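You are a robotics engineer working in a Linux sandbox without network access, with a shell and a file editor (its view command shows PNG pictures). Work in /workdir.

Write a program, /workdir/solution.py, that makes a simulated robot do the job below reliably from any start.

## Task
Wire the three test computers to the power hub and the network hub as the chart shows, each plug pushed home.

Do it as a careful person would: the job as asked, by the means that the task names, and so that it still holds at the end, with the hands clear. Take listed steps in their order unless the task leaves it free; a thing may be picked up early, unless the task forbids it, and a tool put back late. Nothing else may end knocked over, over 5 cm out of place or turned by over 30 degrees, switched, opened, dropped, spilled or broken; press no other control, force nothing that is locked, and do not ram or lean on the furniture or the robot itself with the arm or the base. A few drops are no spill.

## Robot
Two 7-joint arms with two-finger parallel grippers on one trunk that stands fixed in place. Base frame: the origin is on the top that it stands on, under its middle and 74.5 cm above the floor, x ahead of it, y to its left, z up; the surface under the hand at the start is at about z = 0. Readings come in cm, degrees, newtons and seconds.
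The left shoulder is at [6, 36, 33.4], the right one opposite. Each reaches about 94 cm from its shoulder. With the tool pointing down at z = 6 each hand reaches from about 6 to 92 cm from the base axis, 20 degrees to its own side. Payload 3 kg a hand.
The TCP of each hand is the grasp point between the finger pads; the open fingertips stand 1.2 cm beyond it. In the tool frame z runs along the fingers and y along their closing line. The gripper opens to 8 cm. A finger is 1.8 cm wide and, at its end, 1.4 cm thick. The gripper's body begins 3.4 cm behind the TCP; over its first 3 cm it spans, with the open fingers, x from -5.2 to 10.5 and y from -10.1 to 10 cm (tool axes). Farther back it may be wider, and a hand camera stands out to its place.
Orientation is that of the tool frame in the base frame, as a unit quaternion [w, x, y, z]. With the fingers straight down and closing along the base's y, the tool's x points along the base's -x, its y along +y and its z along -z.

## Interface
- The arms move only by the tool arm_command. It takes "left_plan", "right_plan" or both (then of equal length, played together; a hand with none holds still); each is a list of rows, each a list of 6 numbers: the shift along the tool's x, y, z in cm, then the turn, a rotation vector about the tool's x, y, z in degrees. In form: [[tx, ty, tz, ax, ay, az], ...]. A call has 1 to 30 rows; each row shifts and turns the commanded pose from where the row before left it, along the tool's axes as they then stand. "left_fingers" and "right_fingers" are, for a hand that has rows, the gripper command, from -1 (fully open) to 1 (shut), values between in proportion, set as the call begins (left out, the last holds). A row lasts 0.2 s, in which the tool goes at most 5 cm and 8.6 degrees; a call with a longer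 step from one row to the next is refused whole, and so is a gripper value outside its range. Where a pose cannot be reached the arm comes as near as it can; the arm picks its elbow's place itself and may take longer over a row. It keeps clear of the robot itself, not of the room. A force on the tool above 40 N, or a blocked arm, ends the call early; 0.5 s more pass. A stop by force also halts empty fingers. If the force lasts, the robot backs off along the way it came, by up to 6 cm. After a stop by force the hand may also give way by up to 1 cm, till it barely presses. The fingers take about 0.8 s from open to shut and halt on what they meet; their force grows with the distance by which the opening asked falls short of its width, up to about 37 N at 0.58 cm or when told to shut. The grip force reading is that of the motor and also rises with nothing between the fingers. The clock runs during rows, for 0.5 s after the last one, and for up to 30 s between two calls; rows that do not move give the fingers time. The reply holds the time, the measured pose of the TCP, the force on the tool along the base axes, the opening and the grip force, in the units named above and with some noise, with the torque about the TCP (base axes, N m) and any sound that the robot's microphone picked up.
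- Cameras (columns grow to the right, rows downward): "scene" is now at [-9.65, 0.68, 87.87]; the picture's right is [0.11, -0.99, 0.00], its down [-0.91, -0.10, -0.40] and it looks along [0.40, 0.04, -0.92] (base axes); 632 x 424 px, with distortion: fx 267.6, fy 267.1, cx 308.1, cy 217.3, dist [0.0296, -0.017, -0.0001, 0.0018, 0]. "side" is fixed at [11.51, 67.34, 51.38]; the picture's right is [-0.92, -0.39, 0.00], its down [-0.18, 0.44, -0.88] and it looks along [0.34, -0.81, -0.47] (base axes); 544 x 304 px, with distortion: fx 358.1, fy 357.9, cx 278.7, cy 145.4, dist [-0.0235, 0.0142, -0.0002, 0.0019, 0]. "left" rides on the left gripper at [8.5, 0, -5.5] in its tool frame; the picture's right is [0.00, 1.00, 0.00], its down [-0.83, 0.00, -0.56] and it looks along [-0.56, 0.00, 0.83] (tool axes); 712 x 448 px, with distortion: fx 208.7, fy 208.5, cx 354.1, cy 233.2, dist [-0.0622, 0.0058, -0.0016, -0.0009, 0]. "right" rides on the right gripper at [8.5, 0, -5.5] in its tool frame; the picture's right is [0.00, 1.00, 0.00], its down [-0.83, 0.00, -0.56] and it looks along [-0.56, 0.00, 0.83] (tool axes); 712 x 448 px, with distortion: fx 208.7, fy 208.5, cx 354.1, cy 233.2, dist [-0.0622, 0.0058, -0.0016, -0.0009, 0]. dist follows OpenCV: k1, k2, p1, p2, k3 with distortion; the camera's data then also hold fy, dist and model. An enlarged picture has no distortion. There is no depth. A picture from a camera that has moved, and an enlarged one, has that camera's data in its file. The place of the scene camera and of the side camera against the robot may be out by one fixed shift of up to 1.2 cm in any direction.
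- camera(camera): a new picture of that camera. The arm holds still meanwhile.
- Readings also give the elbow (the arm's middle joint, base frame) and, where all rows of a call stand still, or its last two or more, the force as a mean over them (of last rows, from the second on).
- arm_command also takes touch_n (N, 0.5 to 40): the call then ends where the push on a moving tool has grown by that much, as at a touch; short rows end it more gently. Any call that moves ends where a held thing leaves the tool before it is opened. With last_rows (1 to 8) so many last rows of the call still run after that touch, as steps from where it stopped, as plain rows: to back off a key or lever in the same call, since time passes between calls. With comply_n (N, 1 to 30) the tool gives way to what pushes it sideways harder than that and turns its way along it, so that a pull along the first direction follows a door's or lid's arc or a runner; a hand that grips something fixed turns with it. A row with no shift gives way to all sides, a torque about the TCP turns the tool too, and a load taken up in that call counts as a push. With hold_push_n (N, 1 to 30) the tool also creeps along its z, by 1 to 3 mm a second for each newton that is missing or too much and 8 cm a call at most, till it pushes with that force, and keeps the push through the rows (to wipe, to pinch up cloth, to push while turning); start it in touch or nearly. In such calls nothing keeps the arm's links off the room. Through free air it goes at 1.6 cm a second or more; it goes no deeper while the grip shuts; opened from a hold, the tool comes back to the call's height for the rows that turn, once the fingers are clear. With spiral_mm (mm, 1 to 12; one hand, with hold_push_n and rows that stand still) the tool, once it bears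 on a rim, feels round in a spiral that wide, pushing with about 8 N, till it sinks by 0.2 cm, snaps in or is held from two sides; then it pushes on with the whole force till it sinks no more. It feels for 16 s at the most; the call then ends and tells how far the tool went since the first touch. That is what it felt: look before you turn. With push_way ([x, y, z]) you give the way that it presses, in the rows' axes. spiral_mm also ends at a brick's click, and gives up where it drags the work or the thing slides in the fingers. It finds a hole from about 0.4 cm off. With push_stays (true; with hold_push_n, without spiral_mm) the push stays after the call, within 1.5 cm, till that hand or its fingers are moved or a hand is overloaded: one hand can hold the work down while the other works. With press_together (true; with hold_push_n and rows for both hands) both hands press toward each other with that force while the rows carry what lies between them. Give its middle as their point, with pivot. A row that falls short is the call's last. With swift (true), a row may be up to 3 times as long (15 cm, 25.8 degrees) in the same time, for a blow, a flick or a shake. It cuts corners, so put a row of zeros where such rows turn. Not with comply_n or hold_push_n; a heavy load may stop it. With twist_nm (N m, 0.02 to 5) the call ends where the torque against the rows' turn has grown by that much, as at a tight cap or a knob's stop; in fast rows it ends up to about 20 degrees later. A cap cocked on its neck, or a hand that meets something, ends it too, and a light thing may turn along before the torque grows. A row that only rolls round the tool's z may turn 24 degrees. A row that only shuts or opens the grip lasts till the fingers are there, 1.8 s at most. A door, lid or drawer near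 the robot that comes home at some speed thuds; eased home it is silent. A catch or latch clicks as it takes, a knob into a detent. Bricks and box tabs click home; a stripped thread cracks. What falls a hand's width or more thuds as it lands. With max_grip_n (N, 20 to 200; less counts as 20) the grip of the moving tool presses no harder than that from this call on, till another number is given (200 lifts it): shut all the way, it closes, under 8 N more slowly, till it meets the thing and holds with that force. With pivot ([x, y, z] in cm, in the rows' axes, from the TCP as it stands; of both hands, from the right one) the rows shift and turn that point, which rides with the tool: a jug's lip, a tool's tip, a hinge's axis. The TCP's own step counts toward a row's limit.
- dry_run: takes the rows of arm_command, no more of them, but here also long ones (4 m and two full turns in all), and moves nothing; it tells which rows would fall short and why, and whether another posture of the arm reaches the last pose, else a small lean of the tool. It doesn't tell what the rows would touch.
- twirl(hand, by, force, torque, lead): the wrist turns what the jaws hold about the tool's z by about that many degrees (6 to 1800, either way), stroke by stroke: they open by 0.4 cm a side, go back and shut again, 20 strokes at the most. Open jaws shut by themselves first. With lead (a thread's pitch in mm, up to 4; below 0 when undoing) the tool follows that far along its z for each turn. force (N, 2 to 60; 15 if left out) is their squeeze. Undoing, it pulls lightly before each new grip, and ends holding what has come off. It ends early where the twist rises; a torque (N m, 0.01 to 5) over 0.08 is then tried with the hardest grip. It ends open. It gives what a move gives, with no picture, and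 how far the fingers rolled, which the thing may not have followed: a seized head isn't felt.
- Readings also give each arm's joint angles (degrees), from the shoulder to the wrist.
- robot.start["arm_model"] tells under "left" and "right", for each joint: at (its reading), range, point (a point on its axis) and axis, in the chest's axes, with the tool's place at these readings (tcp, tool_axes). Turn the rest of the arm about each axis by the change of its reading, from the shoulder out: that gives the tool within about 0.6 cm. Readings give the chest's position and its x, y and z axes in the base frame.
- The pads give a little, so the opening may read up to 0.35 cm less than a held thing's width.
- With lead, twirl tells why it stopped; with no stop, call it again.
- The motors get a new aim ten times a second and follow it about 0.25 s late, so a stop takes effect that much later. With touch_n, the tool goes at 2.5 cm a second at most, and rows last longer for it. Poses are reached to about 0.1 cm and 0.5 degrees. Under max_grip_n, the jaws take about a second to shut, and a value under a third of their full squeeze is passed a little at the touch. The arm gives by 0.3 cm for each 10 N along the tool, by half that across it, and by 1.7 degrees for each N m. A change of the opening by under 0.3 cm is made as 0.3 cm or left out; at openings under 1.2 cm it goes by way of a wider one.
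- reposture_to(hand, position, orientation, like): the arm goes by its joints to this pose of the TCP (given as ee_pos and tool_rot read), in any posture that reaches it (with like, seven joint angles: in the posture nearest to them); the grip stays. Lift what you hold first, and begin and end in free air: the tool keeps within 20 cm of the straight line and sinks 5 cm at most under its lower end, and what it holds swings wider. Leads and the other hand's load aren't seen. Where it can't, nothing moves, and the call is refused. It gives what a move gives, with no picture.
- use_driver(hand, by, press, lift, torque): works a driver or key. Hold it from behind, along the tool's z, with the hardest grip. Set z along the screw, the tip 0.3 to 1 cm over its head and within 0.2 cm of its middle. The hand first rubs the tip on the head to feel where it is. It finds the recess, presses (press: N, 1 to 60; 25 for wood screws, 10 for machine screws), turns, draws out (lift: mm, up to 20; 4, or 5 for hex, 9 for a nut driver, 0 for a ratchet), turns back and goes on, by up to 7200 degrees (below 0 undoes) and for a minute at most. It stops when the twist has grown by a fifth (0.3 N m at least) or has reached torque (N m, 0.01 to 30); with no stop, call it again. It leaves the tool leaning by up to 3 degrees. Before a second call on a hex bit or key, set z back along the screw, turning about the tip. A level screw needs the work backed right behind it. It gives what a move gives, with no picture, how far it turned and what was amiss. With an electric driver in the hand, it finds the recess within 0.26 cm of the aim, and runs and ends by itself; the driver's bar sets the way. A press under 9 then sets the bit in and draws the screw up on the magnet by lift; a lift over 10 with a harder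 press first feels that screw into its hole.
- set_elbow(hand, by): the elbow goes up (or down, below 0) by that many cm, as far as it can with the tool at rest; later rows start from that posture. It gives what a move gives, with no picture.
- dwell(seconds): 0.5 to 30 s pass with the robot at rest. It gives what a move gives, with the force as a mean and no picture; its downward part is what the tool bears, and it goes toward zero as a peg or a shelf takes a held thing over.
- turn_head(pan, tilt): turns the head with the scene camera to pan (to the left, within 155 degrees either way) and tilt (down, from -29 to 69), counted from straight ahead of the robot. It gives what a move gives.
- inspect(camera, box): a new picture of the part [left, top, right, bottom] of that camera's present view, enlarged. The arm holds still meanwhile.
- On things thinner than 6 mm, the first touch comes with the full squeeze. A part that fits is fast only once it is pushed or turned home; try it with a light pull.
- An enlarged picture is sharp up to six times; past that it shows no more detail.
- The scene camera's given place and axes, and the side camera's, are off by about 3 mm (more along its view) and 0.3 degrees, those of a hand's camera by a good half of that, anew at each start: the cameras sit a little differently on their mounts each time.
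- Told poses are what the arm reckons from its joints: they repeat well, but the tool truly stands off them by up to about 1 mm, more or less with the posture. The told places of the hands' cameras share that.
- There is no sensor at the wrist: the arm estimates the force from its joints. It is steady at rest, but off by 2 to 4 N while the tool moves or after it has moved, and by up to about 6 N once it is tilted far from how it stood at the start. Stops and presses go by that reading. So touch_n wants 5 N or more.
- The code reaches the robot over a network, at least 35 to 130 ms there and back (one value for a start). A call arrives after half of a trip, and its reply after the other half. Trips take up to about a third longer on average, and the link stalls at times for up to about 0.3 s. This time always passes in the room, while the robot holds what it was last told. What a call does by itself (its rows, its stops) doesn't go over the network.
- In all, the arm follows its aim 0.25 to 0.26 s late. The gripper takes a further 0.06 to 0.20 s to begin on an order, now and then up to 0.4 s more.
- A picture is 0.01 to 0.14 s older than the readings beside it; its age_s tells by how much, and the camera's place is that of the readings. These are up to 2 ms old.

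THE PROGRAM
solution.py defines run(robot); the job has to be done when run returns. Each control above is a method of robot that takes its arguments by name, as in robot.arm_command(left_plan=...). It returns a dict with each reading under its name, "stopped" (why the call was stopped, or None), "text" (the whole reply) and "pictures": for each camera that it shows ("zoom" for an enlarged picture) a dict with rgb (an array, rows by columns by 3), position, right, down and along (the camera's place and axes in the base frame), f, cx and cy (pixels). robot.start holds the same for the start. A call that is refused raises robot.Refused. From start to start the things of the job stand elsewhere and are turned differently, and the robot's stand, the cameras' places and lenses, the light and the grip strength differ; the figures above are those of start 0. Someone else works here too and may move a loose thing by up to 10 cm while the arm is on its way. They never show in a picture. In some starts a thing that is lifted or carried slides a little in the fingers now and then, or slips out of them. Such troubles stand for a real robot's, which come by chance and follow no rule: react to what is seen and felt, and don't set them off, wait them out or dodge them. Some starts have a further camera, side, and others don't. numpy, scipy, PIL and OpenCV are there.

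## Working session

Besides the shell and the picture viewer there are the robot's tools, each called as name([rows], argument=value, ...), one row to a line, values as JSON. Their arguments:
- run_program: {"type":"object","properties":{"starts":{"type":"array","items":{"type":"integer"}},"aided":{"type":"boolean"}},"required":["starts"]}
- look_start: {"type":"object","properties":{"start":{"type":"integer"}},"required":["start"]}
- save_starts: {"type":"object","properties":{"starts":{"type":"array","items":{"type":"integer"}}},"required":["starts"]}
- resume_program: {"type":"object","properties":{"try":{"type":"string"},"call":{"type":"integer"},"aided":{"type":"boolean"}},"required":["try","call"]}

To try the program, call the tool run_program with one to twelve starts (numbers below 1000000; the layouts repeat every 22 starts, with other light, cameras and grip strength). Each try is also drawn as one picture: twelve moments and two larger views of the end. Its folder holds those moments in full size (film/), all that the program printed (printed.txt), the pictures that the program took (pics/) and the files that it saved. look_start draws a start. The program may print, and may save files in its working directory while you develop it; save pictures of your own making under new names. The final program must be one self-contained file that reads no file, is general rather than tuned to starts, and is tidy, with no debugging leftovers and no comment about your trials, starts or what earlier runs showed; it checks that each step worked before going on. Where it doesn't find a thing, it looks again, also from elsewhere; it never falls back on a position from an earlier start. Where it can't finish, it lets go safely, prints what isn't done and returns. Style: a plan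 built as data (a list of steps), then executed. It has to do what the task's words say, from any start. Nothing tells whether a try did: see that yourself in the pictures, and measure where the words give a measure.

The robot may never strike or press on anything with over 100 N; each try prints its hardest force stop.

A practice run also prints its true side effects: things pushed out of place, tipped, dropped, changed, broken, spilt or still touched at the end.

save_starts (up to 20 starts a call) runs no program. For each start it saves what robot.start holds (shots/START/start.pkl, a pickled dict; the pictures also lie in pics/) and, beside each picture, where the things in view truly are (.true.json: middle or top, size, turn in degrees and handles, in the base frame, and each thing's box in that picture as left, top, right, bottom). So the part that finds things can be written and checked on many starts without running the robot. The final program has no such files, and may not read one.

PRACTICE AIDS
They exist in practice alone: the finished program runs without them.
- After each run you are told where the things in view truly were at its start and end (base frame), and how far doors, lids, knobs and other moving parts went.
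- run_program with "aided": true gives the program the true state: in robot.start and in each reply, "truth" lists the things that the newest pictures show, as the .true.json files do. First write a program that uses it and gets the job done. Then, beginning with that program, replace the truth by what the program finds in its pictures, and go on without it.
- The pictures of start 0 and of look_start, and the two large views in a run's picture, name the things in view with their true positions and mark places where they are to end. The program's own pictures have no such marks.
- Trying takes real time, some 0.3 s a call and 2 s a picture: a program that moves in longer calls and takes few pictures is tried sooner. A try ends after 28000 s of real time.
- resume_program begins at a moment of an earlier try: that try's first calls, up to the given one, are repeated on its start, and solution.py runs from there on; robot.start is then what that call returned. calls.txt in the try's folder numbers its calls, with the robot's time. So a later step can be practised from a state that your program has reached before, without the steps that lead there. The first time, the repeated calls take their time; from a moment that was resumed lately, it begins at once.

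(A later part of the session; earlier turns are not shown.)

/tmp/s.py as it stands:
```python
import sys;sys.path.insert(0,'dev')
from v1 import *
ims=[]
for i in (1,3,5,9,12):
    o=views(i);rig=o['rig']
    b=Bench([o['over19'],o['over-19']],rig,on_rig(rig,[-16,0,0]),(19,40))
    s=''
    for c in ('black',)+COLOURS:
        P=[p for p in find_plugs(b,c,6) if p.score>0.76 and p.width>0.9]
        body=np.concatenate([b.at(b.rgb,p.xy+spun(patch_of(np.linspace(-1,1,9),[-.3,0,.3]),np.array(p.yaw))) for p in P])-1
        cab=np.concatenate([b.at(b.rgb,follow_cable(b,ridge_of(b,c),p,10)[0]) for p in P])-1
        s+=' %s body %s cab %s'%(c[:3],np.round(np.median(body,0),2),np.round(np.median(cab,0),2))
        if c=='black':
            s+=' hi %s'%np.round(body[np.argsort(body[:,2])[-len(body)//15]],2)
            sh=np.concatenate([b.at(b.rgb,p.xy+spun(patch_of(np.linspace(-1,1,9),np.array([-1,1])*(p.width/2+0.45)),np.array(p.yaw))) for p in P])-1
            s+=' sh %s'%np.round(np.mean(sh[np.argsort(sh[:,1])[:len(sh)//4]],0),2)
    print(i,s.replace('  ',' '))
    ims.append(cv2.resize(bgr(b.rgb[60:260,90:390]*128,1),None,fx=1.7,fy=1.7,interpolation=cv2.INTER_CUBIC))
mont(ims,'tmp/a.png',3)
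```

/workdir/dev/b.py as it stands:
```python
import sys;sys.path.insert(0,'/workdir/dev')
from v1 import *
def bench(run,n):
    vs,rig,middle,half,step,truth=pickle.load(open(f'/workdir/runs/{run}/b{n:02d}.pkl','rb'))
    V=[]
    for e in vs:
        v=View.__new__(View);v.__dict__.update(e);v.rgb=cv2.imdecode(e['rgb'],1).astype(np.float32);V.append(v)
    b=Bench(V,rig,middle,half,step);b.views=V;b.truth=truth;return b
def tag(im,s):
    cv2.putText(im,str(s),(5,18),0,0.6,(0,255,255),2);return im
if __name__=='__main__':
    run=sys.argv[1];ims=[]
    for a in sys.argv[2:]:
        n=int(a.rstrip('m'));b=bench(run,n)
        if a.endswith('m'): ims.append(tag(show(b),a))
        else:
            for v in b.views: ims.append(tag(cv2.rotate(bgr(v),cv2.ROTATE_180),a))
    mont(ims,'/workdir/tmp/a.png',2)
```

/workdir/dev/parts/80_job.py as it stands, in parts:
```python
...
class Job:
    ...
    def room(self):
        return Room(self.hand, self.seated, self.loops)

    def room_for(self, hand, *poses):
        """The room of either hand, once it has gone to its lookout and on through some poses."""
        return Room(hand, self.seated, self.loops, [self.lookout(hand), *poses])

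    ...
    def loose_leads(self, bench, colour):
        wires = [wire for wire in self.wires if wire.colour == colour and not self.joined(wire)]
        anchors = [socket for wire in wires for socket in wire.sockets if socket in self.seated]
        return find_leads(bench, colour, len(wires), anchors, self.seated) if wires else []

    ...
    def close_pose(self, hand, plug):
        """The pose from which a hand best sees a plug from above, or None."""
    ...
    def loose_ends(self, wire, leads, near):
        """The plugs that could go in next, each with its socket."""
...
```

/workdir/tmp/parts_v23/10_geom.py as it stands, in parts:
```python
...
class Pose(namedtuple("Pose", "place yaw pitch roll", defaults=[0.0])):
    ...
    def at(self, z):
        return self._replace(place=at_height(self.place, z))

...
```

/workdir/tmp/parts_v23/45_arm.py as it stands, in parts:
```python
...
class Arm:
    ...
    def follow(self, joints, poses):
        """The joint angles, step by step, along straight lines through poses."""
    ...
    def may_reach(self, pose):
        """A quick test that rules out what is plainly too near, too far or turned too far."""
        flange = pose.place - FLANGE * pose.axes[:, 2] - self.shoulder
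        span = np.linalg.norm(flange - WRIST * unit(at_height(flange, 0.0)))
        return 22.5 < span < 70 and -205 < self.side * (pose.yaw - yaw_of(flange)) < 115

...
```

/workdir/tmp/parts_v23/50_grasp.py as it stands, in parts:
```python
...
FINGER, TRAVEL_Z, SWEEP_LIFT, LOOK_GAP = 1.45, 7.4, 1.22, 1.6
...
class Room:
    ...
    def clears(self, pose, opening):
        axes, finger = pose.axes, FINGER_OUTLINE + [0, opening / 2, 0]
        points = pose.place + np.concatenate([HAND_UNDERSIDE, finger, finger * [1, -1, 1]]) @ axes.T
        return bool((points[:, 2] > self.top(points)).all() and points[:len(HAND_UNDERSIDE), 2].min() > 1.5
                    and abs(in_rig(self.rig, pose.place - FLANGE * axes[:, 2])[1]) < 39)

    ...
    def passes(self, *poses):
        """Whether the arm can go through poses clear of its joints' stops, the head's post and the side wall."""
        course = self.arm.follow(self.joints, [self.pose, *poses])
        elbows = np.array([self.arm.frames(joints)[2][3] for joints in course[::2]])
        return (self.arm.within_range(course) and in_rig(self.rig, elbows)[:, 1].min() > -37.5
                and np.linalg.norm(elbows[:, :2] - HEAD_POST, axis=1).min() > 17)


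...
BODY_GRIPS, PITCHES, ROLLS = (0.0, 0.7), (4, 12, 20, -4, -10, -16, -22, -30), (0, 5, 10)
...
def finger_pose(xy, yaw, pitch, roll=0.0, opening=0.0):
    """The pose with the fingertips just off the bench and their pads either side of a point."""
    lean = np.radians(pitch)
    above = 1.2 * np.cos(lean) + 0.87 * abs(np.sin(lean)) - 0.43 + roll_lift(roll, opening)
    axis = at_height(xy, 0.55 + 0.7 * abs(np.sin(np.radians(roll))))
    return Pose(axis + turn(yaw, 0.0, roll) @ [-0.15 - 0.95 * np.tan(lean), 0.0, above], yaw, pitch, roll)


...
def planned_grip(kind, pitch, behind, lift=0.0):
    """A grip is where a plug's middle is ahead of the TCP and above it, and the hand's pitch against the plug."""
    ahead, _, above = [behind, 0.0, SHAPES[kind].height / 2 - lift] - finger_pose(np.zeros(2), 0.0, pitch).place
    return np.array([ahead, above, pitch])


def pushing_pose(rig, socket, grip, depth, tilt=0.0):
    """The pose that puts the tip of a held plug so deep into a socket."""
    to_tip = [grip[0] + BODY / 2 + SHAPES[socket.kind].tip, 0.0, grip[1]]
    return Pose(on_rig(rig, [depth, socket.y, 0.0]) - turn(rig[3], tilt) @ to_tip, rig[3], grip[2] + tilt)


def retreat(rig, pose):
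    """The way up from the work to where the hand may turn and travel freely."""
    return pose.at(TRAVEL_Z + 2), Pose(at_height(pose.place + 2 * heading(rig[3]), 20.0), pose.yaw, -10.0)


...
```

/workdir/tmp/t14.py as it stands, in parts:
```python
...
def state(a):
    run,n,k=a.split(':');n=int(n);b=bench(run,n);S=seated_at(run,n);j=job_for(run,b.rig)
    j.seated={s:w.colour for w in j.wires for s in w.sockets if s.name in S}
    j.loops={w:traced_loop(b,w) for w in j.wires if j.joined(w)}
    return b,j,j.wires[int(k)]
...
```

```bash
cd /workdir; python dev/s.py 030_start62 030_start49 | cut -c1-200; python dev/q.py 030_start62 0 18
```

```text
== 030_start62 aborted
  #138 spirals 1 | <black round [33.8 -14.5] y-35 s0.98 w1.10> G([33.6 -14.4 1.4] y-27 p4 r-0 o2.2 b0.0 direct c0.1) blue 5 V left
  regrip 33 [0.22 -0.87 4.] [-0.17 0.17 1.22]
  #231 spirals 1 | <black flat [32.7 7.5] y46 s0.94 w1.65> G([32.4 7.4 1.7] y38 p12 r-5 o2.8 b0.0 direct c0.8) POWER 1 right
  stop#254 the force on the tool passed its limit at 40 N (the readings [36.13 -10.67 4.89]
  regrip 42 [0.92 -0.85 4.] [0.16 -0.11 -3.07]
  #271 spirals 1 | <red patch [25.7 -27.9] y-3 s0.89 w1.45> G([24.8 -27.8 1.4] y-23 p4 r-0 o3.0 b0.7 direct c2.6) in[0.3 0.8] red NET left
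  #283 pick_up -> False (0.07) 5.92 | <red patch [38.3 -11.] y-4 s0.59 w1.58> G([31.2 -10.2 1.5] y-11 p12 r-0 o2.0 b6.8 c5.4) leave NETWORK 1 left
  #286 choose_end -> None
  #289 choose_end -> None
  #292 choose_end -> None
  #295 choose_end -> None
  #302 pick_up -> False () 6.92 | <red patch [38.3 -11.] y-3 s0.59 w1.58> G([32.7 -10.5 1.5] y1 p12 r0 o2.4 b5.3 c6.1) in[0. -0.] leave NETWORK 1 left
  #314 pick_up -> False (0.07) 5.98 | <red patch [38.4 -10.9] y-4 s0.57 w1.58> G([32.6 -10.4 1.5] y-11 p20 r-0 o2.0 b5.3 c6.0) leave NETWORK 1 left
  #317 choose_end -> None
  #317 connect red NET-NETWORK 1 -> False t=535 cpu=74
  seat 60 red NET False
  seat 62 blue NET False
  #337 press_home blue NET -> None
  #343 press_home red NET -> None
  #362 put_down P([32.7 -45.4 1.6] y35 p-22 r0) 4.00 -> | <yellow patch [36.8 -42.4] y38 s0.96 w1.45> G([32.7 -45.4 1.6] y35 p-22 r0 o2.0 b5.3 c5.3) leave yellow NET right
  #377 put_down P([33.4 -44.9 1.5] y24 p-10 r0) 4.00 -> | <yellow patch [36.8 -42.3] y38 s0.95 w1.45> G([33.4 -44.9 1.5] y24 p-10 r0 o2.4 b4.3 c5.1) yellow NET right
  #393 put_down P([32.9 -45.2 1.6] y30 p-30 r0) 4.00 -> | <yellow patch [37.3 -43.2] y22 s0.92 w1.45> G([32.9 -45.2 1.6] y30 p-30 r0 o2.0 b5.3 c5.5) leave yellow NET right
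  #409 put_down P([29.4 -45. 1.6] y0 p-22 r0) 4.00 -> | <yellow patch [37. -42.7] y34 s0.87 w1.45> G([33.6 -44.9 1.6] y32 p-22 r0 o2.0 b4.3 c5.1) leave yellow NET right
  regrip 81 [0.68 -1. -10.] [0.37 0. 1.55]
  #449 put_down P([25.3 -28.2 1.5] y-40 p12 r0) 4.00 -> 2.15 | <yellow patch [36.8 -40.4] y-54 s0.89 w1.38> G([29.9 -32.4 1.5] y-20 p12 r-0 o2.1 b10.3 c8.5) leave NETWORK 2 left
  stop#450 the force on the tool passed its limit at 52 N (the readings [28.39 -28.24 15.08]
  heard#450 pop [28.39 -28.24 15.08]
  seat 89 red NET False
  seat 92 blue NET False
  seat 94 NETWORK 3 False
  #470 press_home NETWORK 3 -> None
  #477 press_home blue NET -> None
  #483 press_home red NET -> None
  #483 connect yellow NET-NETWORK 2 -> False t=817 cpu=110
  seat 99 red NET False
  seat 100 yellow 5 V False
  #498 press_home yellow 5 V -> None
  #503 press_home red NET -> None
  #530 spirals 1 | <blue patch [32.3 -25.2] y42 s1.00 w1.50> G([32. -25.5 1.5] y42 p12 r0 o2.3 b0.0 direct c0.2) blue NET left
  #545 put_down P([28.6 -31. 1.5] y0 p12 r0) 7.40 -> | <yellow patch [33.9 -34.2] y-45 s1.00 w1.45> G([31.8 -32.3 1.7] y-45 p12 r5 o2.3 b2.5 c4.8) NETWORK 2 left
  #560 put_down P([28.2 -31. 1.4] y0 p6 r0) 7.40 -> | <yellow patch [31.1 -32.5] y-46 s1.00 w1.45> G([31. -32.5 1.6] y-46 p-4 r5 o2.3 b0.0 c4.2) NETWORK 2 left
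  #575 put_down P([30.2 -28.9 1.4] y-20 p6 r0) 7.40 -> 2.07 | <yellow patch [29.1 -31.4] y-43 s1.00 w1.45> G([29. -31.4 1.6] y-43 p-4 r5 o2.3 b0.0 c4.6) NETWORK 2 left
  #590 put_down P([27.2 -29. 1.4] y0 p6 r0) 7.40 -> 1.82 | <yellow patch [30.6 -29.5] y-35 s1.00 w1.44> G([30.4 -29.5 1.6] y-35 p-4 r5 o2.3 b0.0 c4.2) NETWORK 2 left
  heard#591 pop [31.72 -18.06 36.43]
  seat 124 red NET False
  seat 125 yellow 5 V False
  seat 128 blue NET False
  #610 press_home blue NET -> None
  #616 press_home yellow 5 V -> None
  #621 press_home red NET -> None
  #621 connect yellow NET-NETWORK 2 -> False t=1039 cpu=131
  seat 134 red NET False
  #638 press_home red NET -> None
  jump#647 False 4.56 [72. 27. 7. 131. -20. 2. 13.] [58. 32. 18. 108. 3. 50. 52.] P([14.1 -21.8 8.4] y-85 p20 r-0)
  jump#649 False 2.91 [69. 33. 7. 128. -40. -0. 29.] [58. 32. 18. 108. 3. 50. 52.] P([14.1 -21.8 5.3] y-85 p20 r-0)
  jump#651 False 5.80 [74. 39. 1. 125. -42. -4. 32.] [59. 32. 18. 108. 3. 49. 52.] P([14.1 -21.8 1.5] y-85 p20 r-0)
  #651 pick_up -> False (0.07 1.39) 9.77 | <blue patch [14.1 -22.3] y125 s1.00 w1.45> G([14.1 -21.8 1.5] y-85 p20 r-0 o3.6 b0.0 back c6.9) blue NET left
  jump#658 False 3.03 [66. 28. 11. 130. -35. 3. 24.] [58. 32. 18. 108. 2. 50. 53.] P([14.1 -21.8 8.4] y-85 p20 r-0)
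  jump#660 False 2.86 [69. 33. 7. 128. -41. -0. 30.] [58. 32. 18. 108. 3. 50. 53.] P([14.1 -21.8 5.3] y-85 p20 r-0)
  jump#662 False 5.81 [74. 39. 1. 125. -43. -4. 33.] [58. 32. 18. 108. 3. 50. 53.] P([14.1 -21.8 1.5] y-85 p20 r-0)
  #662 pick_up -> False () 9.84 | <blue patch [14.1 -22.3] y125 s1.00 w1.45> G([14.1 -21.8 1.5] y-85 p20 r-0 o3.6 b0.0 back c9.4) blue NET left
  jump#669 False 2.93 [65. 28. 11. 130. -35. 3. 24.] [58. 32. 18. 108. 2. 49. 53.] P([14.1 -21.8 8.4] y-85 p20 r-0)
  jump#671 False 2.83 [69. 33. 7. 128. -41. -0. 30.] [58. 32. 18. 108. 2. 49. 53.] P([14.1 -21.8 5.3] y-85 p20 r-0)
  jump#673 False 5.80 [74. 39. 1. 125. -43. -4. 34.] [58. 32. 18. 108. 2. 49. 53.] P([14.1 -21.8 1.5] y-85 p20 r-0)
  #673 pick_up -> False () 9.80 | <blue patch [14.1 -22.3] y125 s1.00 w1.45> G([14.1 -21.8 1.5] y-85 p20 r-0 o3.6 b0.0 back c11.9) blue NET left
  jump#680 False 2.56 [65. 28. 12. 130. -36. 3. 25.] [59. 32. 17. 108. 3. 50. 52.] P([14.1 -21.8 8.4] y-85 p20 r-0)
  jump#682 False 2.73 [69. 33. 7. 128. -39. -0. 28.] [59. 32. 17. 108. 3. 50. 52.] P([14.1 -21.8 5.3] y-85 p20 r-0)
  jump#684 False 5.74 [74. 39. 1. 125. -42. -5. 32.] [59. 32. 17. 108. 3. 50. 52.] P([14.1 -21.8 1.5] y-85 p20 r-0)
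  #684 pick_up -> False () 9.96 | <blue patch [14.1 -22.3] y125 s1.00 w1.45> G([14.1 -21.8 1.5] y-85 p20 r-0 o3.6 b0.0 back c14.4) blue NET left
  ABORT
   {'in': 11, 'sweep': 2, 'roll': 8, 'spiral': 4} False t=1039 cpu=131
== 030_start49 All six leads are in as the chart shows.
  stop#50 the force on the tool passed its limit at 40 N (the readings [31.59 15.08 1.38]
  #115 pick_up -> False () 6.00 1.84 | <black flat [31.6 12.6] y-21 s0.91 w1.70> G([31.5 12.6 1.4] y-29 p-4 r-0 o2.8 b0.0 direct c1.0) in[-0. -0.] leave POWER 2 right
  #167 spirals 1 | <black flat [31.3 14.1] y60 s0.97 w1.65> G([31.1 14. 1.6] y52 p4 r-5 o2.8 b0.0 direct c0.7) POWER 2 right
  #183 put_down P([13.7 8.2 1.4] y-20 p-4 r0) 4.00 -> | <black flat [24.1 10.5] y8 s0.77 w1.95> G([14.9 8.8 1.4] y17 p-4 r0 o2.0 b9.3 c6.0) red 5 V right
  #370 put_down P([24. -25.1 1.4] y0 p4 r0) 4.00 -> 2.16 | <yellow patch [32.6 -30.9] y-36 s1.00 w1.45> G([25. -25.2 1.4] y-41 p4 r-0 o2.0 b9.3 c15.0) in[1. 1.1] yellow NET left
  regrip 64 [0.92 -1.06 4.] [0.18 -0.17 -0.22]
   {'in': 12, 'sweep': 9, 'roll': 8, 'spiral': 1} True t=730 cpu=85
37
```

View /workdir/tmp/a.png

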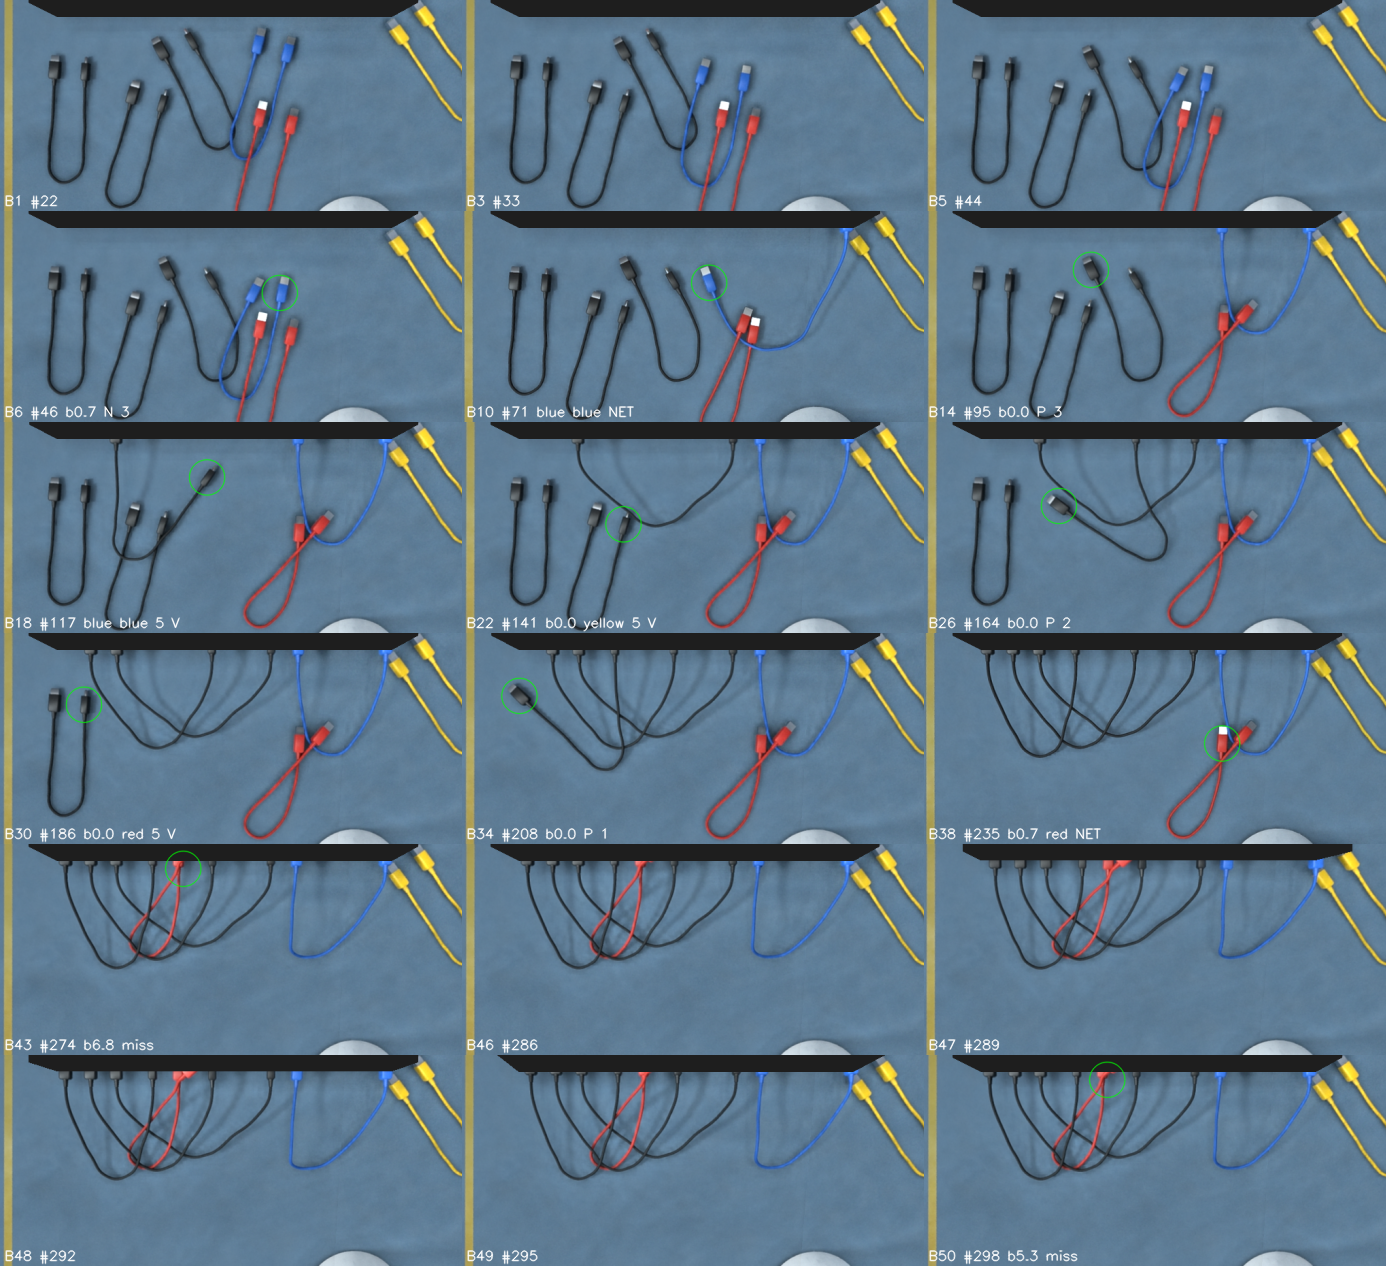

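```bash
cd /workdir; python dev/q.py 030_start62 20 18; awk '/#44[0-9] /{p=1} p' runs/030_start62/log.txt | grep -v seat | sed -n 1,8p | cut -c1-200; awk '/#53[0-9] /{p=1} p' runs/030_start62/log.txt | grep -v seat | sed -n 1,32p | cut -c1-200 | sed 's/  */ /g'
```

```text
37
  #440 still_there B84 -> True
  #443 pick_up -> True (0.31) 0.25
      stop#446 touch [ 25.73 -28.52   2.15]
  #449 put_down P([ 25.3 -28.2   1.5] y-40 p12 r0) 4.00 ->
      stop#450 the force on the tool passed its limit at 52 N (the readings [ 28.39 -28.24  15.08]
      heard#450 pop [ 28.39 -28.24  15.08]
      stop#467 touch [ 38.84 -38.62   4.83]
  #470 press_home NETWORK 3 -> None
 #530 push_in blue NET -> True
 #530 connect blue NET-NETWORK 3 -> True t=888 cpu=114 

 #533 loose_leads B108 yellow -> ((<yellow patch [ 33.8 -34.4] y-46 s1.00 w1.38> <yellow patch [ 40. -18.9] y0 s1.00 w0.00 @yellow NET>))
 #533 loose_ends -> (E(<yellow patch [ 33.8 -34.4] y-46 s1.00 w1.38> NETWORK 2 t0.0 False))
 #533 choose_grasp B108 L -> G([ 31.8 -32.4 1.7] y-46 p12 r5 o2.3 b2.5 c4.8)
 #533 choose_grasp B108 R -> None
 #535 look_closely -> (B109 <yellow patch [ 33.9 -34.2] y-45 s1.00 w1.45>)
 #535 choose_grasp B109 L -> G([ 31.8 -32.3 1.7] y-45 p12 r5 o2.3 b2.5 c4.8)
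 #535 chosen <yellow patch [ 33.9 -34.2] y-45 s1.00 w1.45> G([ 31.8 -32.3 1.7] y-45 p12 r5 o2.3 b2.5 c4.8) NETWORK 2 left
 #537 still_there B110 -> True
 #540 pick_up -> True (0.35) 0.12
 #545 put_down P([ 28.6 -31. 1.5] y0 p12 r0) 7.40 ->
 #548 loose_leads B111 yellow -> ((<yellow patch [ 31.1 -32.7] y-47 s1.00 w1.42> <yellow patch [ 40. -18.9] y0 s1.00 w0.00 @yellow NET>))
 #548 loose_ends -> (E(<yellow patch [ 31.1 -32.7] y-47 s1.00 w1.42> NETWORK 2 t0.0 False))
 #548 choose_grasp B111 L -> G([ 31. -32.7 1.6] y-47 p-4 r5 o2.3 b0.0 c4.2)
 #548 choose_grasp B111 R -> G([ 30.9 -32.6 2.1] y-17 p-30 r10 o3.5 b0.7 c7.4)
 #550 look_closely -> (B112 <yellow patch [ 31.1 -32.5] y-46 s1.00 w1.45>)
 #550 choose_grasp B112 L -> G([ 31. -32.5 1.6] y-46 p-4 r5 o2.3 b0.0 c4.2)
 #550 chosen <yellow patch [ 31.1 -32.5] y-46 s1.00 w1.45> G([ 31. -32.5 1.6] y-46 p-4 r5 o2.3 b0.0 c4.2) NETWORK 2 left
 #552 still_there B113 -> True
 #555 pick_up -> True (1.39) -0.00
 #560 put_down P([ 28.2 -31. 1.4] y0 p6 r0) 7.40 ->
 #563 loose_leads B114 yellow -> ((<yellow patch [ 29.1 -31.6] y-44 s1.00 w1.35> <yellow patch [ 40.1 -18.9] y0 s1.00 w0.00 @yellow NET>))
 #563 loose_ends -> (E(<yellow patch [ 29.1 -31.6] y-44 s1.00 w1.35> NETWORK 2 t0.0 False))
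 #563 choose_grasp B114 L -> G([ 29. -31.6 1.6] y-44 p-4 r5 o2.2 b0.0 c4.4)
 #563 choose_grasp B114 R -> None
 #565 look_closely -> (B115 <yellow patch [ 29.1 -31.4] y-43 s1.00 w1.45>)
 #565 choose_grasp B115 L -> G([ 29. -31.4 1.6] y-43 p-4 r5 o2.3 b0.0 c4.6)
 #565 chosen <yellow patch [ 29.1 -31.4] y-43 s1.00 w1.45> G([ 29. -31.4 1.6] y-43 p-4 r5 o2.3 b0.0 c4.6) NETWORK 2 left
 #567 still_there B116 -> True
 #570 pick_up -> True (1.39) 0.23
```

View /workdir/tmp/a.png

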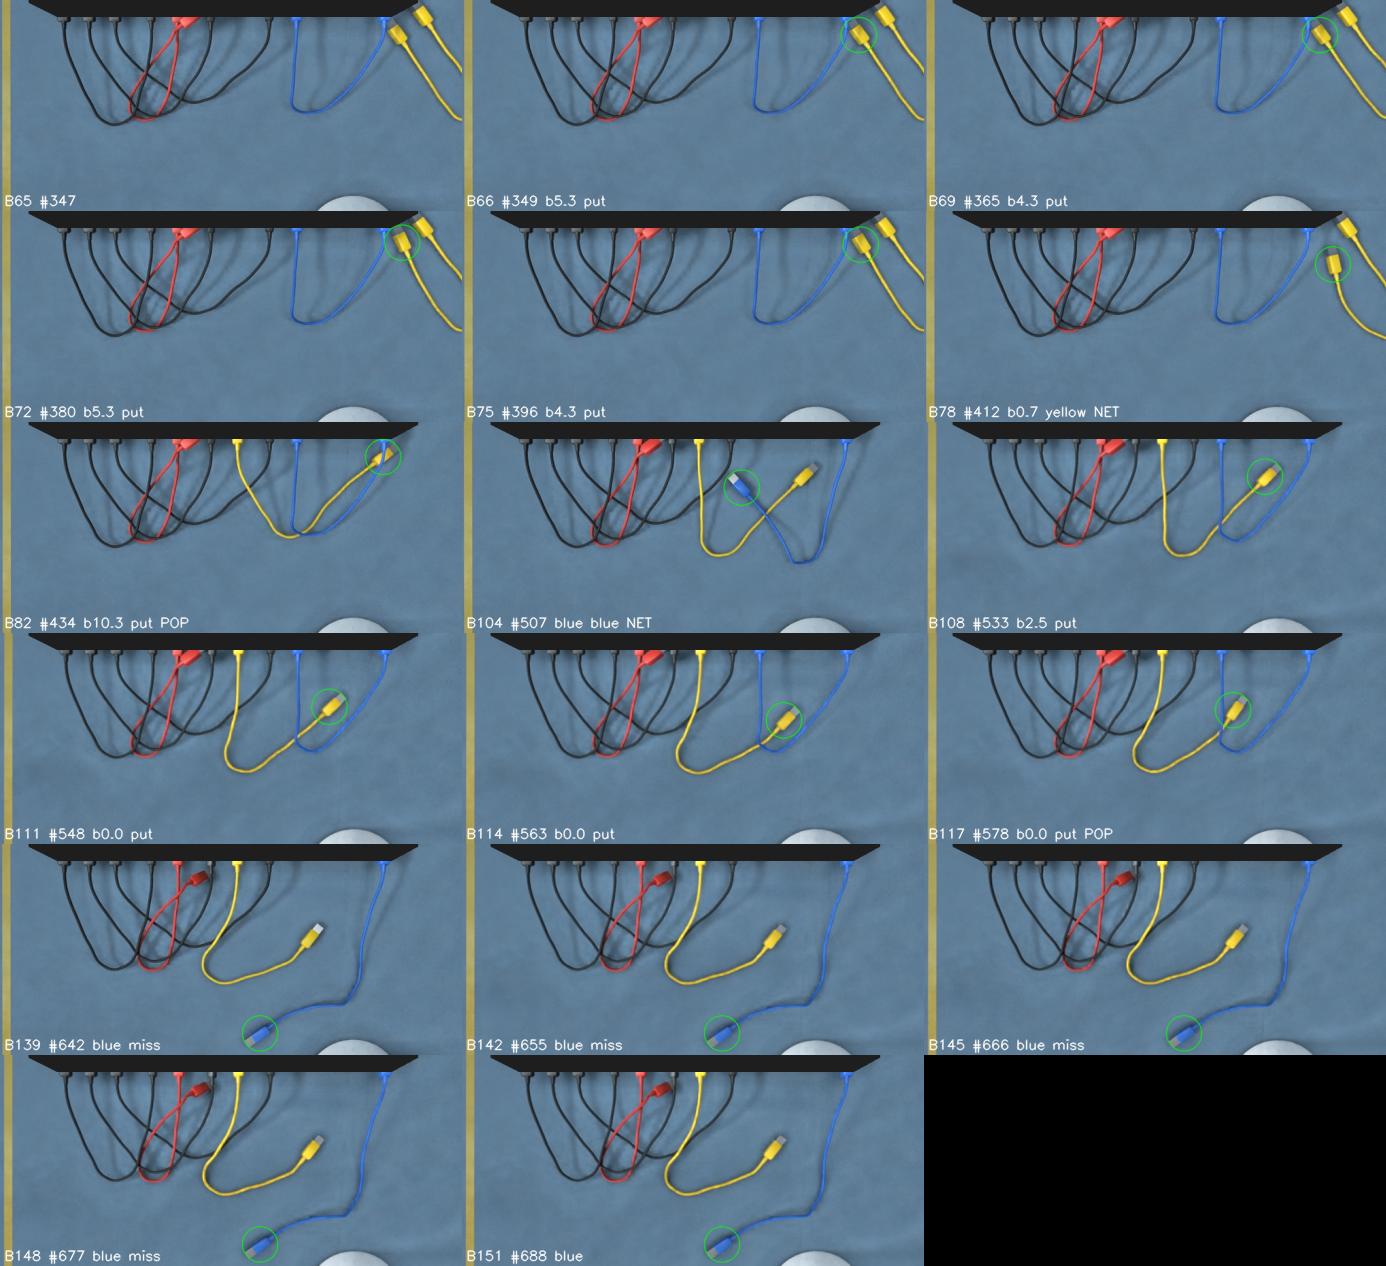

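```bash
cd /workdir; cat dev/parts/70_hand.py dev/parts/45_arm.py
```

```text
# ------------------------------------------------------------------ the hands

STILL = [0.0] * 6


class Hand:
    """One hand: keeps the pose it was last told, moves it along straight lines and takes its pictures.

    rig is where the rig stands by this hand's own reckoning, shift how far its camera sits from its told place.
    """

    def __init__(self, robot, name, sounds):
        self.robot, self.name, self.arm = robot, name, Arm(robot.start, name)
        self.lens = robot.start["pictures"][name]
        self.rig, self.shift, self.sounds = None, np.zeros(3), sounds
        self.aim = Pose(None, 0.0, 0.0)
        self.read(robot.start)
        self.take_measured()

    def read(self, reply):
        w, x, y, z = reply[f"{self.name}_tool_rot"]
        self.tcp = np.array(reply[f"{self.name}_ee_pos"], float)
        self.axes = Rotation.from_quat([x, y, z, w]).as_matrix()
        self.opening = float(reply[f"{self.name}_grip_width"])
        self.joints = np.array(reply[f"{self.name}_joint angles"], float)
        self.stopped = reply.get("stopped")
        self.listen(reply)

    def listen(self, reply):
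        self.sounds += [sound for sound in str(reply.get("heard")).split(", ") if sound in ("snap", "pop")]

    def take_measured(self):
        """Takes the measured pose for the one last told."""
        yaw, roll, pitch = Rotation.from_matrix(self.axes @ TOOL_DOWN).as_euler("ZXY", degrees=True)
        self.aim, self.aim_axes = Pose(self.tcp, self.aim.yaw + wrap(yaw - self.aim.yaw), -pitch, roll), self.axes

    def command(self, rows, opening=None, **options):
        if opening is not None:
            options[f"{self.name}_fingers"] = float(np.clip(1 - opening / 4, -1, 1))
        self.read(self.robot.arm_command(**{f"{self.name}_plan": rows}, **options))

    def rows_to(self, points):
        rows, place, axes = [], self.aim.place, self.aim_axes
        for point in points:
            spin = Rotation.from_matrix(axes.T @ point.axes).as_rotvec(degrees=True)
            spin *= min(1.0, 8.4 / (np.linalg.norm(spin) + 1e-9))
            rows.append([float(v) for v in (*(axes.T @ (point.place - place)), *spin)])
            place, axes = point.place, axes @ Rotation.from_rotvec(spin, degrees=True).as_matrix()
        return rows, axes

    def move(self, *poses, stride=4.0, rest=0, opening=None, loaded=False, **options):
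        """Goes through poses in straight lines and tells whether it got to the last.

        A loaded hand gives way, so its measured pose says nothing about the one it was told.
        """
        points = steps_between([self.aim, *poses], stride, 6.5)
        for first in range(0, len(points), 27):
            part, start = points[first:first + 27], self.aim
            rows, axes = self.rows_to(part)
            self.command(rows + [STILL] * (rest if part[-1] is points[-1] else 0), opening, **options)
            self.aim, self.aim_axes = part[-1], axes
            if self.stopped:
                self.take_measured()
                if "on the row's line" in self.stopped and np.allclose(start[1:], part[-1][1:]) and len(poses) == 1:
                    way = unit(part[-1].place - start.place)
                    self.aim, self.aim_axes = start.moved(((self.tcp - start.place) @ way) * way), axes
                return False
        off = np.linalg.norm(self.tcp - self.aim.place)
        skew = np.degrees(Rotation.from_matrix(self.axes.T @ self.aim_axes).magnitude())
        if not loaded and (off > (0.09 if rest else 0.4) or skew > (0.7 if rest else 2.0)):
            self.take_measured()
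        return loaded or (off < 0.8 and skew < 4.0)

    def shift_by(self, offset, **options):
        return self.move(self.aim.moved(offset), **options)

    def rise_to(self, z, **options):
        return self.aim.place[2] >= z or self.move(self.aim.at(z), **options)

    def swing_to(self, pose):
        """Goes by the joints to a pose in free air, with the elbow over the line from the shoulder to the hand."""
        x, y, z, w = map(float, Rotation.from_matrix(pose.axes).as_quat())
        try:
            self.read(self.robot.reposture_to(hand=self.name, position=pose.place.tolist(), orientation=[w, x, y, z],
                                              like=list(map(float, self.arm.upright(pose, self.joints)))))
        except self.robot.Refused:
            return self.move(pose)
        self.aim = pose
        self.take_measured()
        return not self.stopped

    def park(self):
        """Goes up out of the other arm's way."""
        self.swing_to(Pose(self.arm.shoulder + [40.0, 0.0, 40.0], 0.0, 30.0))

    @property
    def gripped(self):
        """The width of what the shut fingers hold, which is a little more than their opening since the pads give."""
        return self.opening + 0.07

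    def set_fingers(self, opening):
        self.command([STILL] * 4, opening)

    def look(self, point, zoom):
        """A picture of the hand's camera, enlarged round a point."""
        right, down, along = CAMERA_AXES @ self.axes.T
        whole = View({**self.lens, "position": self.tcp + self.axes @ CAMERA_PLACE,
                      "right": right, "down": down, "along": along}, self.shift)
        half = whole.size / zoom / 2
        middle = np.clip(whole.project(point), half, whole.size - half)
        box = [int(round(v)) for v in (*(middle - half), *(middle + half))]
        reply = self.robot.inspect(camera=self.name, box=box)
        self.listen(reply)
        return View(reply["pictures"]["zoom"], self.shift)


def camera_pose(eye, yaw, pitch):
    """The hand's pose that puts its camera at a place."""
    pose = Pose(eye, yaw, pitch)
    return pose.moved(-pose.axes @ CAMERA_PLACE)


# ------------------------------------------------------------------ the arms

WRIST, FLANGE = 8.8, 20.7


def steps_between(poses, stride, degrees):
    """The poses on straight lines through given ones, at most a stride and so many degrees apart."""
    points = []
    for last, pose in zip(poses, poses[1:]):
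        turning = np.linalg.norm(np.subtract(pose[1:], last[1:]))
        count = int(np.ceil(max(np.linalg.norm(pose.place - last.place) / stride, turning / degrees, 1e-6)))
        points += [last.toward(pose, k / count) for k in range(1, count + 1)]
    return points


class Arm:
    """A model of an arm, which foretells how its joints go: each step is the least that moves the tool as told."""

    MARGINS = np.array([6.0, 6.0, 6.0, 3.5, 8.0, 8.0, 8.0])

    def __init__(self, start, name):
        model, chest = start["arm_model"][name], np.array(start["chest axes"], float)
        self.side = 1.0 if name == "left" else -1.0
        self.points = start["chest position"] + np.array(model["point"]) @ chest
        self.hinges, self.tool = unit(np.array(model["axis"]) @ chest), (np.array(model["tool_axes"]) @ chest).T
        self.tcp, self.shoulder = start["chest position"] + np.array(model["tcp"]) @ chest, self.points[1]
        self.at, self.range = np.array(model["at"]), np.array(model["range"]).T

    def frames(self, joints):
        """The tool's place and axes, and a point on each joint's axis with its direction."""
        turns = Rotation.from_rotvec(self.hinges * (joints - self.at)[:, None], degrees=True).as_matrix()
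        axes, origin, points, hinges = np.eye(3), np.zeros(3), [], []
        for point, hinge, spin in zip(self.points, self.hinges, turns):
            points.append(origin + axes @ point)
            hinges.append(axes @ hinge)
            axes = axes @ spin
            origin = points[-1] - axes @ point
        return origin + axes @ self.tcp, axes @ self.tool, np.array(points), np.array(hinges)

    def follow(self, joints, poses):
        """The joint angles, step by step, along straight lines through poses."""
        course = [np.asarray(joints, float)]
        for pose in steps_between(poses, 2.0, 4.0) + [poses[-1]]:
            tcp, axes, points, hinges = self.frames(course[-1])
            effect = np.vstack([np.cross(hinges, tcp - points).T / 100, hinges.T])
            miss = np.append((pose.place - tcp) / 100, np.cross(axes.T, pose.axes.T).sum(0) / 2)
            course.append(course[-1] + np.degrees(effect.T @ np.linalg.solve(effect @ effect.T + 1e-5 * np.eye(6), miss)))
        return np.array(course)

    def within_range(self, course):
        """Whether a course keeps off the stops and the stretched elbow, and has no sudden swing."""
        low, high = np.minimum(self.range[0] + self.MARGINS, course[0]), np.maximum(self.range[1] - self.MARGINS, course[0])
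        return bool(((course >= low) & (course <= high)).all() and course[:, 3].min() > 55
                    and np.abs(np.diff(course, axis=0)).max() < 25)

    def may_reach(self, pose):
        """A quick test that rules out what is plainly too near, too far or turned too far."""
        flange = pose.place - FLANGE * pose.axes[:, 2] - self.shoulder
        span = np.linalg.norm(flange - WRIST * unit(at_height(flange, 0.0)))
        return 22.5 < span < 70 and -205 < self.side * (pose.yaw - yaw_of(flange)) < 115

    def upright(self, pose, joints):
        """Joint angles like the given ones, but with the elbow over the line from the shoulder to the hand."""
        bearing = yaw_of(pose.place - FLANGE * pose.axes[:, 2] - self.shoulder)
        return [-self.side * bearing, joints[1], 0.0, joints[3], 0.0, joints[5], self.side * (pose.yaw - bearing)]
```

```bash
cd /workdir; cat dev/f.py dev/b.py; cat tmp/t14.py; grep -n "chosen" runs/030_start62/log.txt | head -2 | cut -c1-200; grep calibrate runs/030_start62/log.txt
```

```text
import sys,re,time;sys.path.insert(0,'/workdir/dev')
from b import *
class FR:
    def __init__(s,i): s.start=pickle.load(open(f'/workdir/shots/{i%22}/start.pkl','rb'))
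def job_for(run,rig,seated=()):
    j=Job(FR(int(run.split('start')[1])));j.seated={SOCKETS[n]:c for n,c in seated}
    S=SOCKETS;j.wires=[Wire(c,(S[a],S[b])) for c,a,b in (('black','POWER 1','red 5 V'),('black','POWER 2','yellow 5 V'),('black','POWER 3','blue 5 V'),('red','red NET','NETWORK 1'),('yellow','yellow NET','NETWORK 2'),('blue','blue NET','NETWORK 3'))]
    for h in j.hands:
        h.rig=rig;p=j.lookout(h);q=h.arm.follow(h.joints,[h.aim,p,p,p])[-1]
        q=np.array(h.arm.upright(p,q));q=h.arm.follow(q,[p]*8)[-1];h.joints=q;h.aim=p
    j.hand=j.hands[1];return j
def G(x):
    if not x: return None
    p=grasp_pose(x);return 'G(%s y%.0f p%.0f r%.0f o%.1f b%.1f%s%s c%.1f)'%(np.round(p.place,1),*p[1:],x.opening,x.hold.behind,' back' if x.backward else '',' direct' if x.direct else '',x.cost)+(' in' if x.entry else '')+(' leave' if x.leave else '')
import sys;sys.path.insert(0,'/workdir/dev')
from v1 import *
def bench(run,n):
    vs,rig,middle,half,step,truth=pickle.load(open(f'/workdir/runs/{run}/b{n:02d}.pkl','rb'))
    V=[]
    for e in vs:
        v=View.__new__(View);v.__dict__.update(e);v.rgb=cv2.imdecode(e['rgb'],1).astype(np.float32);V.append(v)
    b=Bench(V,rig,middle,half,step);b.views=V;b.truth=truth;return b
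def tag(im,s):
    cv2.putText(im,str(s),(5,18),0,0.6,(0,255,255),2);return im
if __name__=='__main__':
    run=sys.argv[1];ims=[]
    for a in sys.argv[2:]:
        n=int(a.rstrip('m'));b=bench(run,n)
        if a.endswith('m'): ims.append(tag(show(b),a))
        else:
            for v in b.views: ims.append(tag(cv2.rotate(bgr(v),cv2.ROTATE_180),a))
    mont(ims,'/workdir/tmp/a.png',2)
import sys;sys.path.insert(0,'/workdir/dev')
from f import *
def seated_at(run,n):
    S=[]
    for l in open(f'/workdir/runs/{run}/log.txt'):
        if re.search(r'loose_leads B0*%d '%n,l): break
        m=re.search(r'push_in (.*) -> True',l)
        if m: S.append(m[1])
    return S
def state(a):
    run,n,k=a.split(':');n=int(n);b=bench(run,n);S=seated_at(run,n);j=job_for(run,b.rig)
    j.seated={s:w.colour for w in j.wires for s in w.sockets if s.name in S}
    j.loops={w:traced_loop(b,w) for w in j.wires if j.joined(w)}
    return b,j,j.wires[int(k)]
if __name__=='__main__':
  ims=[]
  for a in sys.argv[1:]:
    b,j,w=state(a)
    im=np.clip(b.rgb*np.array([95,125,150]),0,255).astype(np.uint8)[...,::-1].copy();im[~b.seen]=30
    for lp in j.loops.values(): cv2.polylines(im,[np.int32(b.pixels(lp))],False,(255,255,255),1,cv2.LINE_AA)
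    ends=j.loose_ends(w,j.loose_leads(b,w.colour),None);e=ends[0]
    print(a,[(x.socket.name,round(x.trouble,1),x.hooked) for x in ends])
    if e.hooked:
        for h in j.hands:
            g=choose_swing(b,j.room_for(h),e.plug,np.sign(e.socket.y-across_of(b.rig,e.plug.xy)),[]);print('  ',h.name,G(g),g and np.round(g.leave.place,1),g and round(g.leave.yaw))
            if g: cv2.arrowedLine(im,*(tuple(np.int32(b.pixels(p.place[:2]))) for p in (grasp_pose(g),g.leave)),(0,255,0),2,cv2.LINE_AA)
    ims.append(tag(im[25:330,130:700].copy(),a[-10:]))
  mont(ims,'/workdir/tmp/a.png',2)
45:  #50 chosen <blue patch [ 29.9 -25.2] y-11 s1.00 w1.44> G([ 29.5 -25.1   1.6] y-11 p-22 r-0 o2.3 b0.7 direct c1.0) NETWORK 3 right
56:  #75 chosen <blue patch [ 31.4 -20.4] y21 s1.00 w1.55> G([ 31.2 -20.5   1.4] y21 p4 r0 o2.4 b0.0 direct c0.0) blue NET left
  #9 calibrate right -> True [ 40.42 -17.03   4.14   0.  ] [-0.05  0.    0.12]
  #17 calibrate left -> True [ 40.43 -17.02   4.1    0.03] [-0.08 -0.01  0.11]
```

```bash
cd /workdir; cat > tmp/t15.py <<'E'
import sys;sys.path.insert(0,'/workdir/tmp')
from t14 import *
b,j,w=state('030_start62:111:4')
e=j.loose_ends(w,j.loose_leads(b,w.colour),None)[0]
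for h in j.hands:
    cp=j.close_pose(h,e.plug);room=j.room_for(h,cp);print(h.name,np.round(room.joints))
    for pitch in PITCHES:
        grip=planned_grip('patch',pitch,0.0)
        pose=finger_pose(e.plug.xy,e.plug.yaw,pitch)
        before,home=(pushing_pose(room.rig,e.socket,grip,d) for d in (-LOOK_GAP,1.5))
        path=[pose.at(TRAVEL_Z+1),pose,pose.at(TRAVEL_Z),before.at(TRAVEL_Z),before,home,*retreat(room.rig,home)]
        c=h.arm.follow(room.joints,[room.pose,*path])
        print(pitch,'reach pick',h.arm.may_reach(pose),'admit',h.arm.may_reach(home),room.clears(pushing_pose(room.rig,e.socket,grip,1.3),1.4),'pass',room.passes(*path),np.round(c.min(0)),np.round(c.max(0)))
print(h.arm.range)
E
python tmp/t15.py
```

```text
right [ 21.  -4. -14. 158.   2.  51.   5.]
4 reach pick False admit True True pass False [-133.  -23.  -14.  154. -104.  -25.    5.] [ 21.  37. 142. 191.  38.  61. 125.]
12 reach pick False admit False True pass False [-146.  -28.  -14.  156.  -44.  -25.    5.] [ 21.  27. 138. 185.  11.  54.  86.]
20 reach pick False admit False True pass False [-125.  -38.  -26.  157.  -85.  -47.    5.] [ 26.   7. 130. 186.   3.  51.  98.]
-4 reach pick False admit True True pass False [  3. -16. -20. 156.  -2.  -2. -28.] [ 39.  18.  24. 180. 111.  51.  45.]
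-10 reach pick False admit True False pass False [ 19. -18. -30. 156. -10.  12.  -9.] [ 34.  15.  -9. 178.  75.  51.  36.]
-16 reach pick True admit True False pass False [ 19. -17. -24. 156.  -8.  18.  -6.] [ 28.  14. -11. 174.  64.  51.  28.]
-22 reach pick True admit True False pass False [ 18. -17. -22. 152.  -7.  26.  -5.] [ 23.  14. -12. 171.  56.  51.  23.]
-30 reach pick True admit True False pass True [ 17. -16. -21. 146.  -7.  35.  -5.] [ 22.  17. -14. 166.  50.  54.  17.]
left [59. 58.  4. 59. 19. 76. 55.]
4 reach pick True admit True True pass False [59. 48. -9. 14. -4. 39. 26.] [73. 76.  4. 85. 19. 94. 67.]
12 reach pick True admit True True pass False [ 59.  45. -14.  24.  -8.  27.  30.] [79. 71.  4. 92. 19. 90. 72.]
20 reach pick True admit True True pass False [ 59.  44. -20.  24. -12.  15.  36.] [85. 71.  4. 98. 19. 90. 77.]
-4 reach pick True admit False True pass False [59. 39. -4. 25. -1. 52. 23.] [69. 72.  4. 83. 19. 88. 63.]
-10 reach pick True admit False False pass False [59. 57. -1.  6.  0. 63. 21.] [67. 81.  4. 66. 19. 98. 62.]
-16 reach pick False admit False False pass False [ 55.  34.   2. -24.   2.  59.  21.] [ 66. 109.   9.  92.  19. 108.  64.]
-22 reach pick False admit False False pass False [ 48.  56.   4. -42.  -8.  73.  20.] [ 70. 118.  25.  72.  19. 118.  65.]
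-30 reach pick False admit False False pass False [  48.   37.    3. -130.   -5.   67.   16.] [ 81. 163.  22. 104.  19. 174.  66.]
[[-164.  -99. -164.    6. -164.  -33. -209.]
 [ 164.   99.  164.  174.  164.  179.  119.]]
```

```bash
cd /workdir; sed -n '443,452p;583,592p' runs/030_start62/calls.txt | cut -c1-200; cat tmp/t9.py; ls shots/18/pics
```

```text
443 754.8 s arm_command
444 756.8 s arm_command
445 757.9 s arm_command
446 760.2 s arm_command
447 761.2 s arm_command
448 762.7 s arm_command
449 763.9 s arm_command
450 765.5 s arm_command
451 768.1 s arm_command
452 768.1 s inspect
583 975.6 s arm_command
584 978.8 s arm_command
585 980.4 s arm_command
586 981.5 s arm_command
587 983.8 s arm_command
588 984.9 s arm_command
589 986.5 s arm_command
590 987.7 s arm_command
591 990.8 s arm_command
592 993.6 s arm_command
import sys;sys.path.insert(0,'/workdir/dev')
from f import *
import glob
def rn(l): return glob.glob(f'/workdir/runs/02[23]_start{66+l}')[0].split('/')[-1]
for l in map(int,sys.argv[1:]):
    b=bench(rn(l),1);j=job_for(rn(l),b.rig);L=j.free_leads(b)
    Y=lambda l:across_of(b.rig,middle_of(l))
    L.sort(key=lambda x:-Y(x));nm={x:(x[0].colour[:3] if x[0].colour!='black' else 'K%d'%(i+1)) for i,x in enumerate(L)}
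    out=[]
    for x in L:
        d=min(depth_of(b.rig,p.xy) for p in x)
        if d<NEAREST:
            s=way_back(b,x);g=None
            if s is not None:
                g=[choose_draw(b,j.room_for(h),p,s,[]) for h in j.hands for p in x];g=[q.cost for q in g if q]
            out.append('%s d%.1f %s %s'%(nm[x],d,None if s is None else np.round(s[:2],1),g and '%.1f'%min(g)))
    t=time.process_time();o=order_wires(b,{},j.wires,L)
    print(l,' '.join(nm[min(L,key=lambda x:np.linalg.norm(middle_of(x)-n))]+('>'+w.sockets[0].name[-1] if w.colour=='black' else '') for w,n in o),'%.1f'%(time.process_time()-t),'|',' ; '.join(out))
000_left.json
000_left.png
000_left.true.json
000_right.json
000_right.png
000_right.true.json
000_scene.json
000_scene.png
000_scene.true.json
000_side.json
000_side.png
000_side.true.json
```

```bash
cd /workdir; cat > solution.py <<'E'
import numpy as np, cv2
from scipy.spatial.transform import Rotation
def run(robot):
    r=robot.start;ims=[]
    def snap(k):
        a=robot.inspect(camera='left',box=[200,130,510,400])['pictures']['zoom']['rgb']
        ims.append(cv2.resize(np.uint8(a)[...,::-1],(465,405)))
        try:
            a=robot.inspect(camera='scene',box=[330,150,470,290])['pictures']['zoom']['rgb']
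            ims.append(cv2.resize(np.uint8(a)[...,::-1],(405,405)))
        except robot.Refused as e: print(e)
    print(r['left_ee_pos'],r['left_grip_width']);snap(0)
    for k in range(5):
        w,x,y,z=r['left_tool_rot'];R=Rotation.from_quat([x,y,z,w]).as_matrix()
        r=robot.arm_command(left_plan=[[*map(float,R.T@[0,0,1.0]),0,0,0]]*4+[[0]*6]*2,touch_n=6)
        print(r['left_ee_pos'],r['left_wrist_force'],r['stopped'],r.get('heard'));snap(k)
    cv2.imwrite('m.png',np.vstack([np.hstack(ims[i:i+4]) for i in range(0,12,4)]))
E
```

```text
(no output)
```

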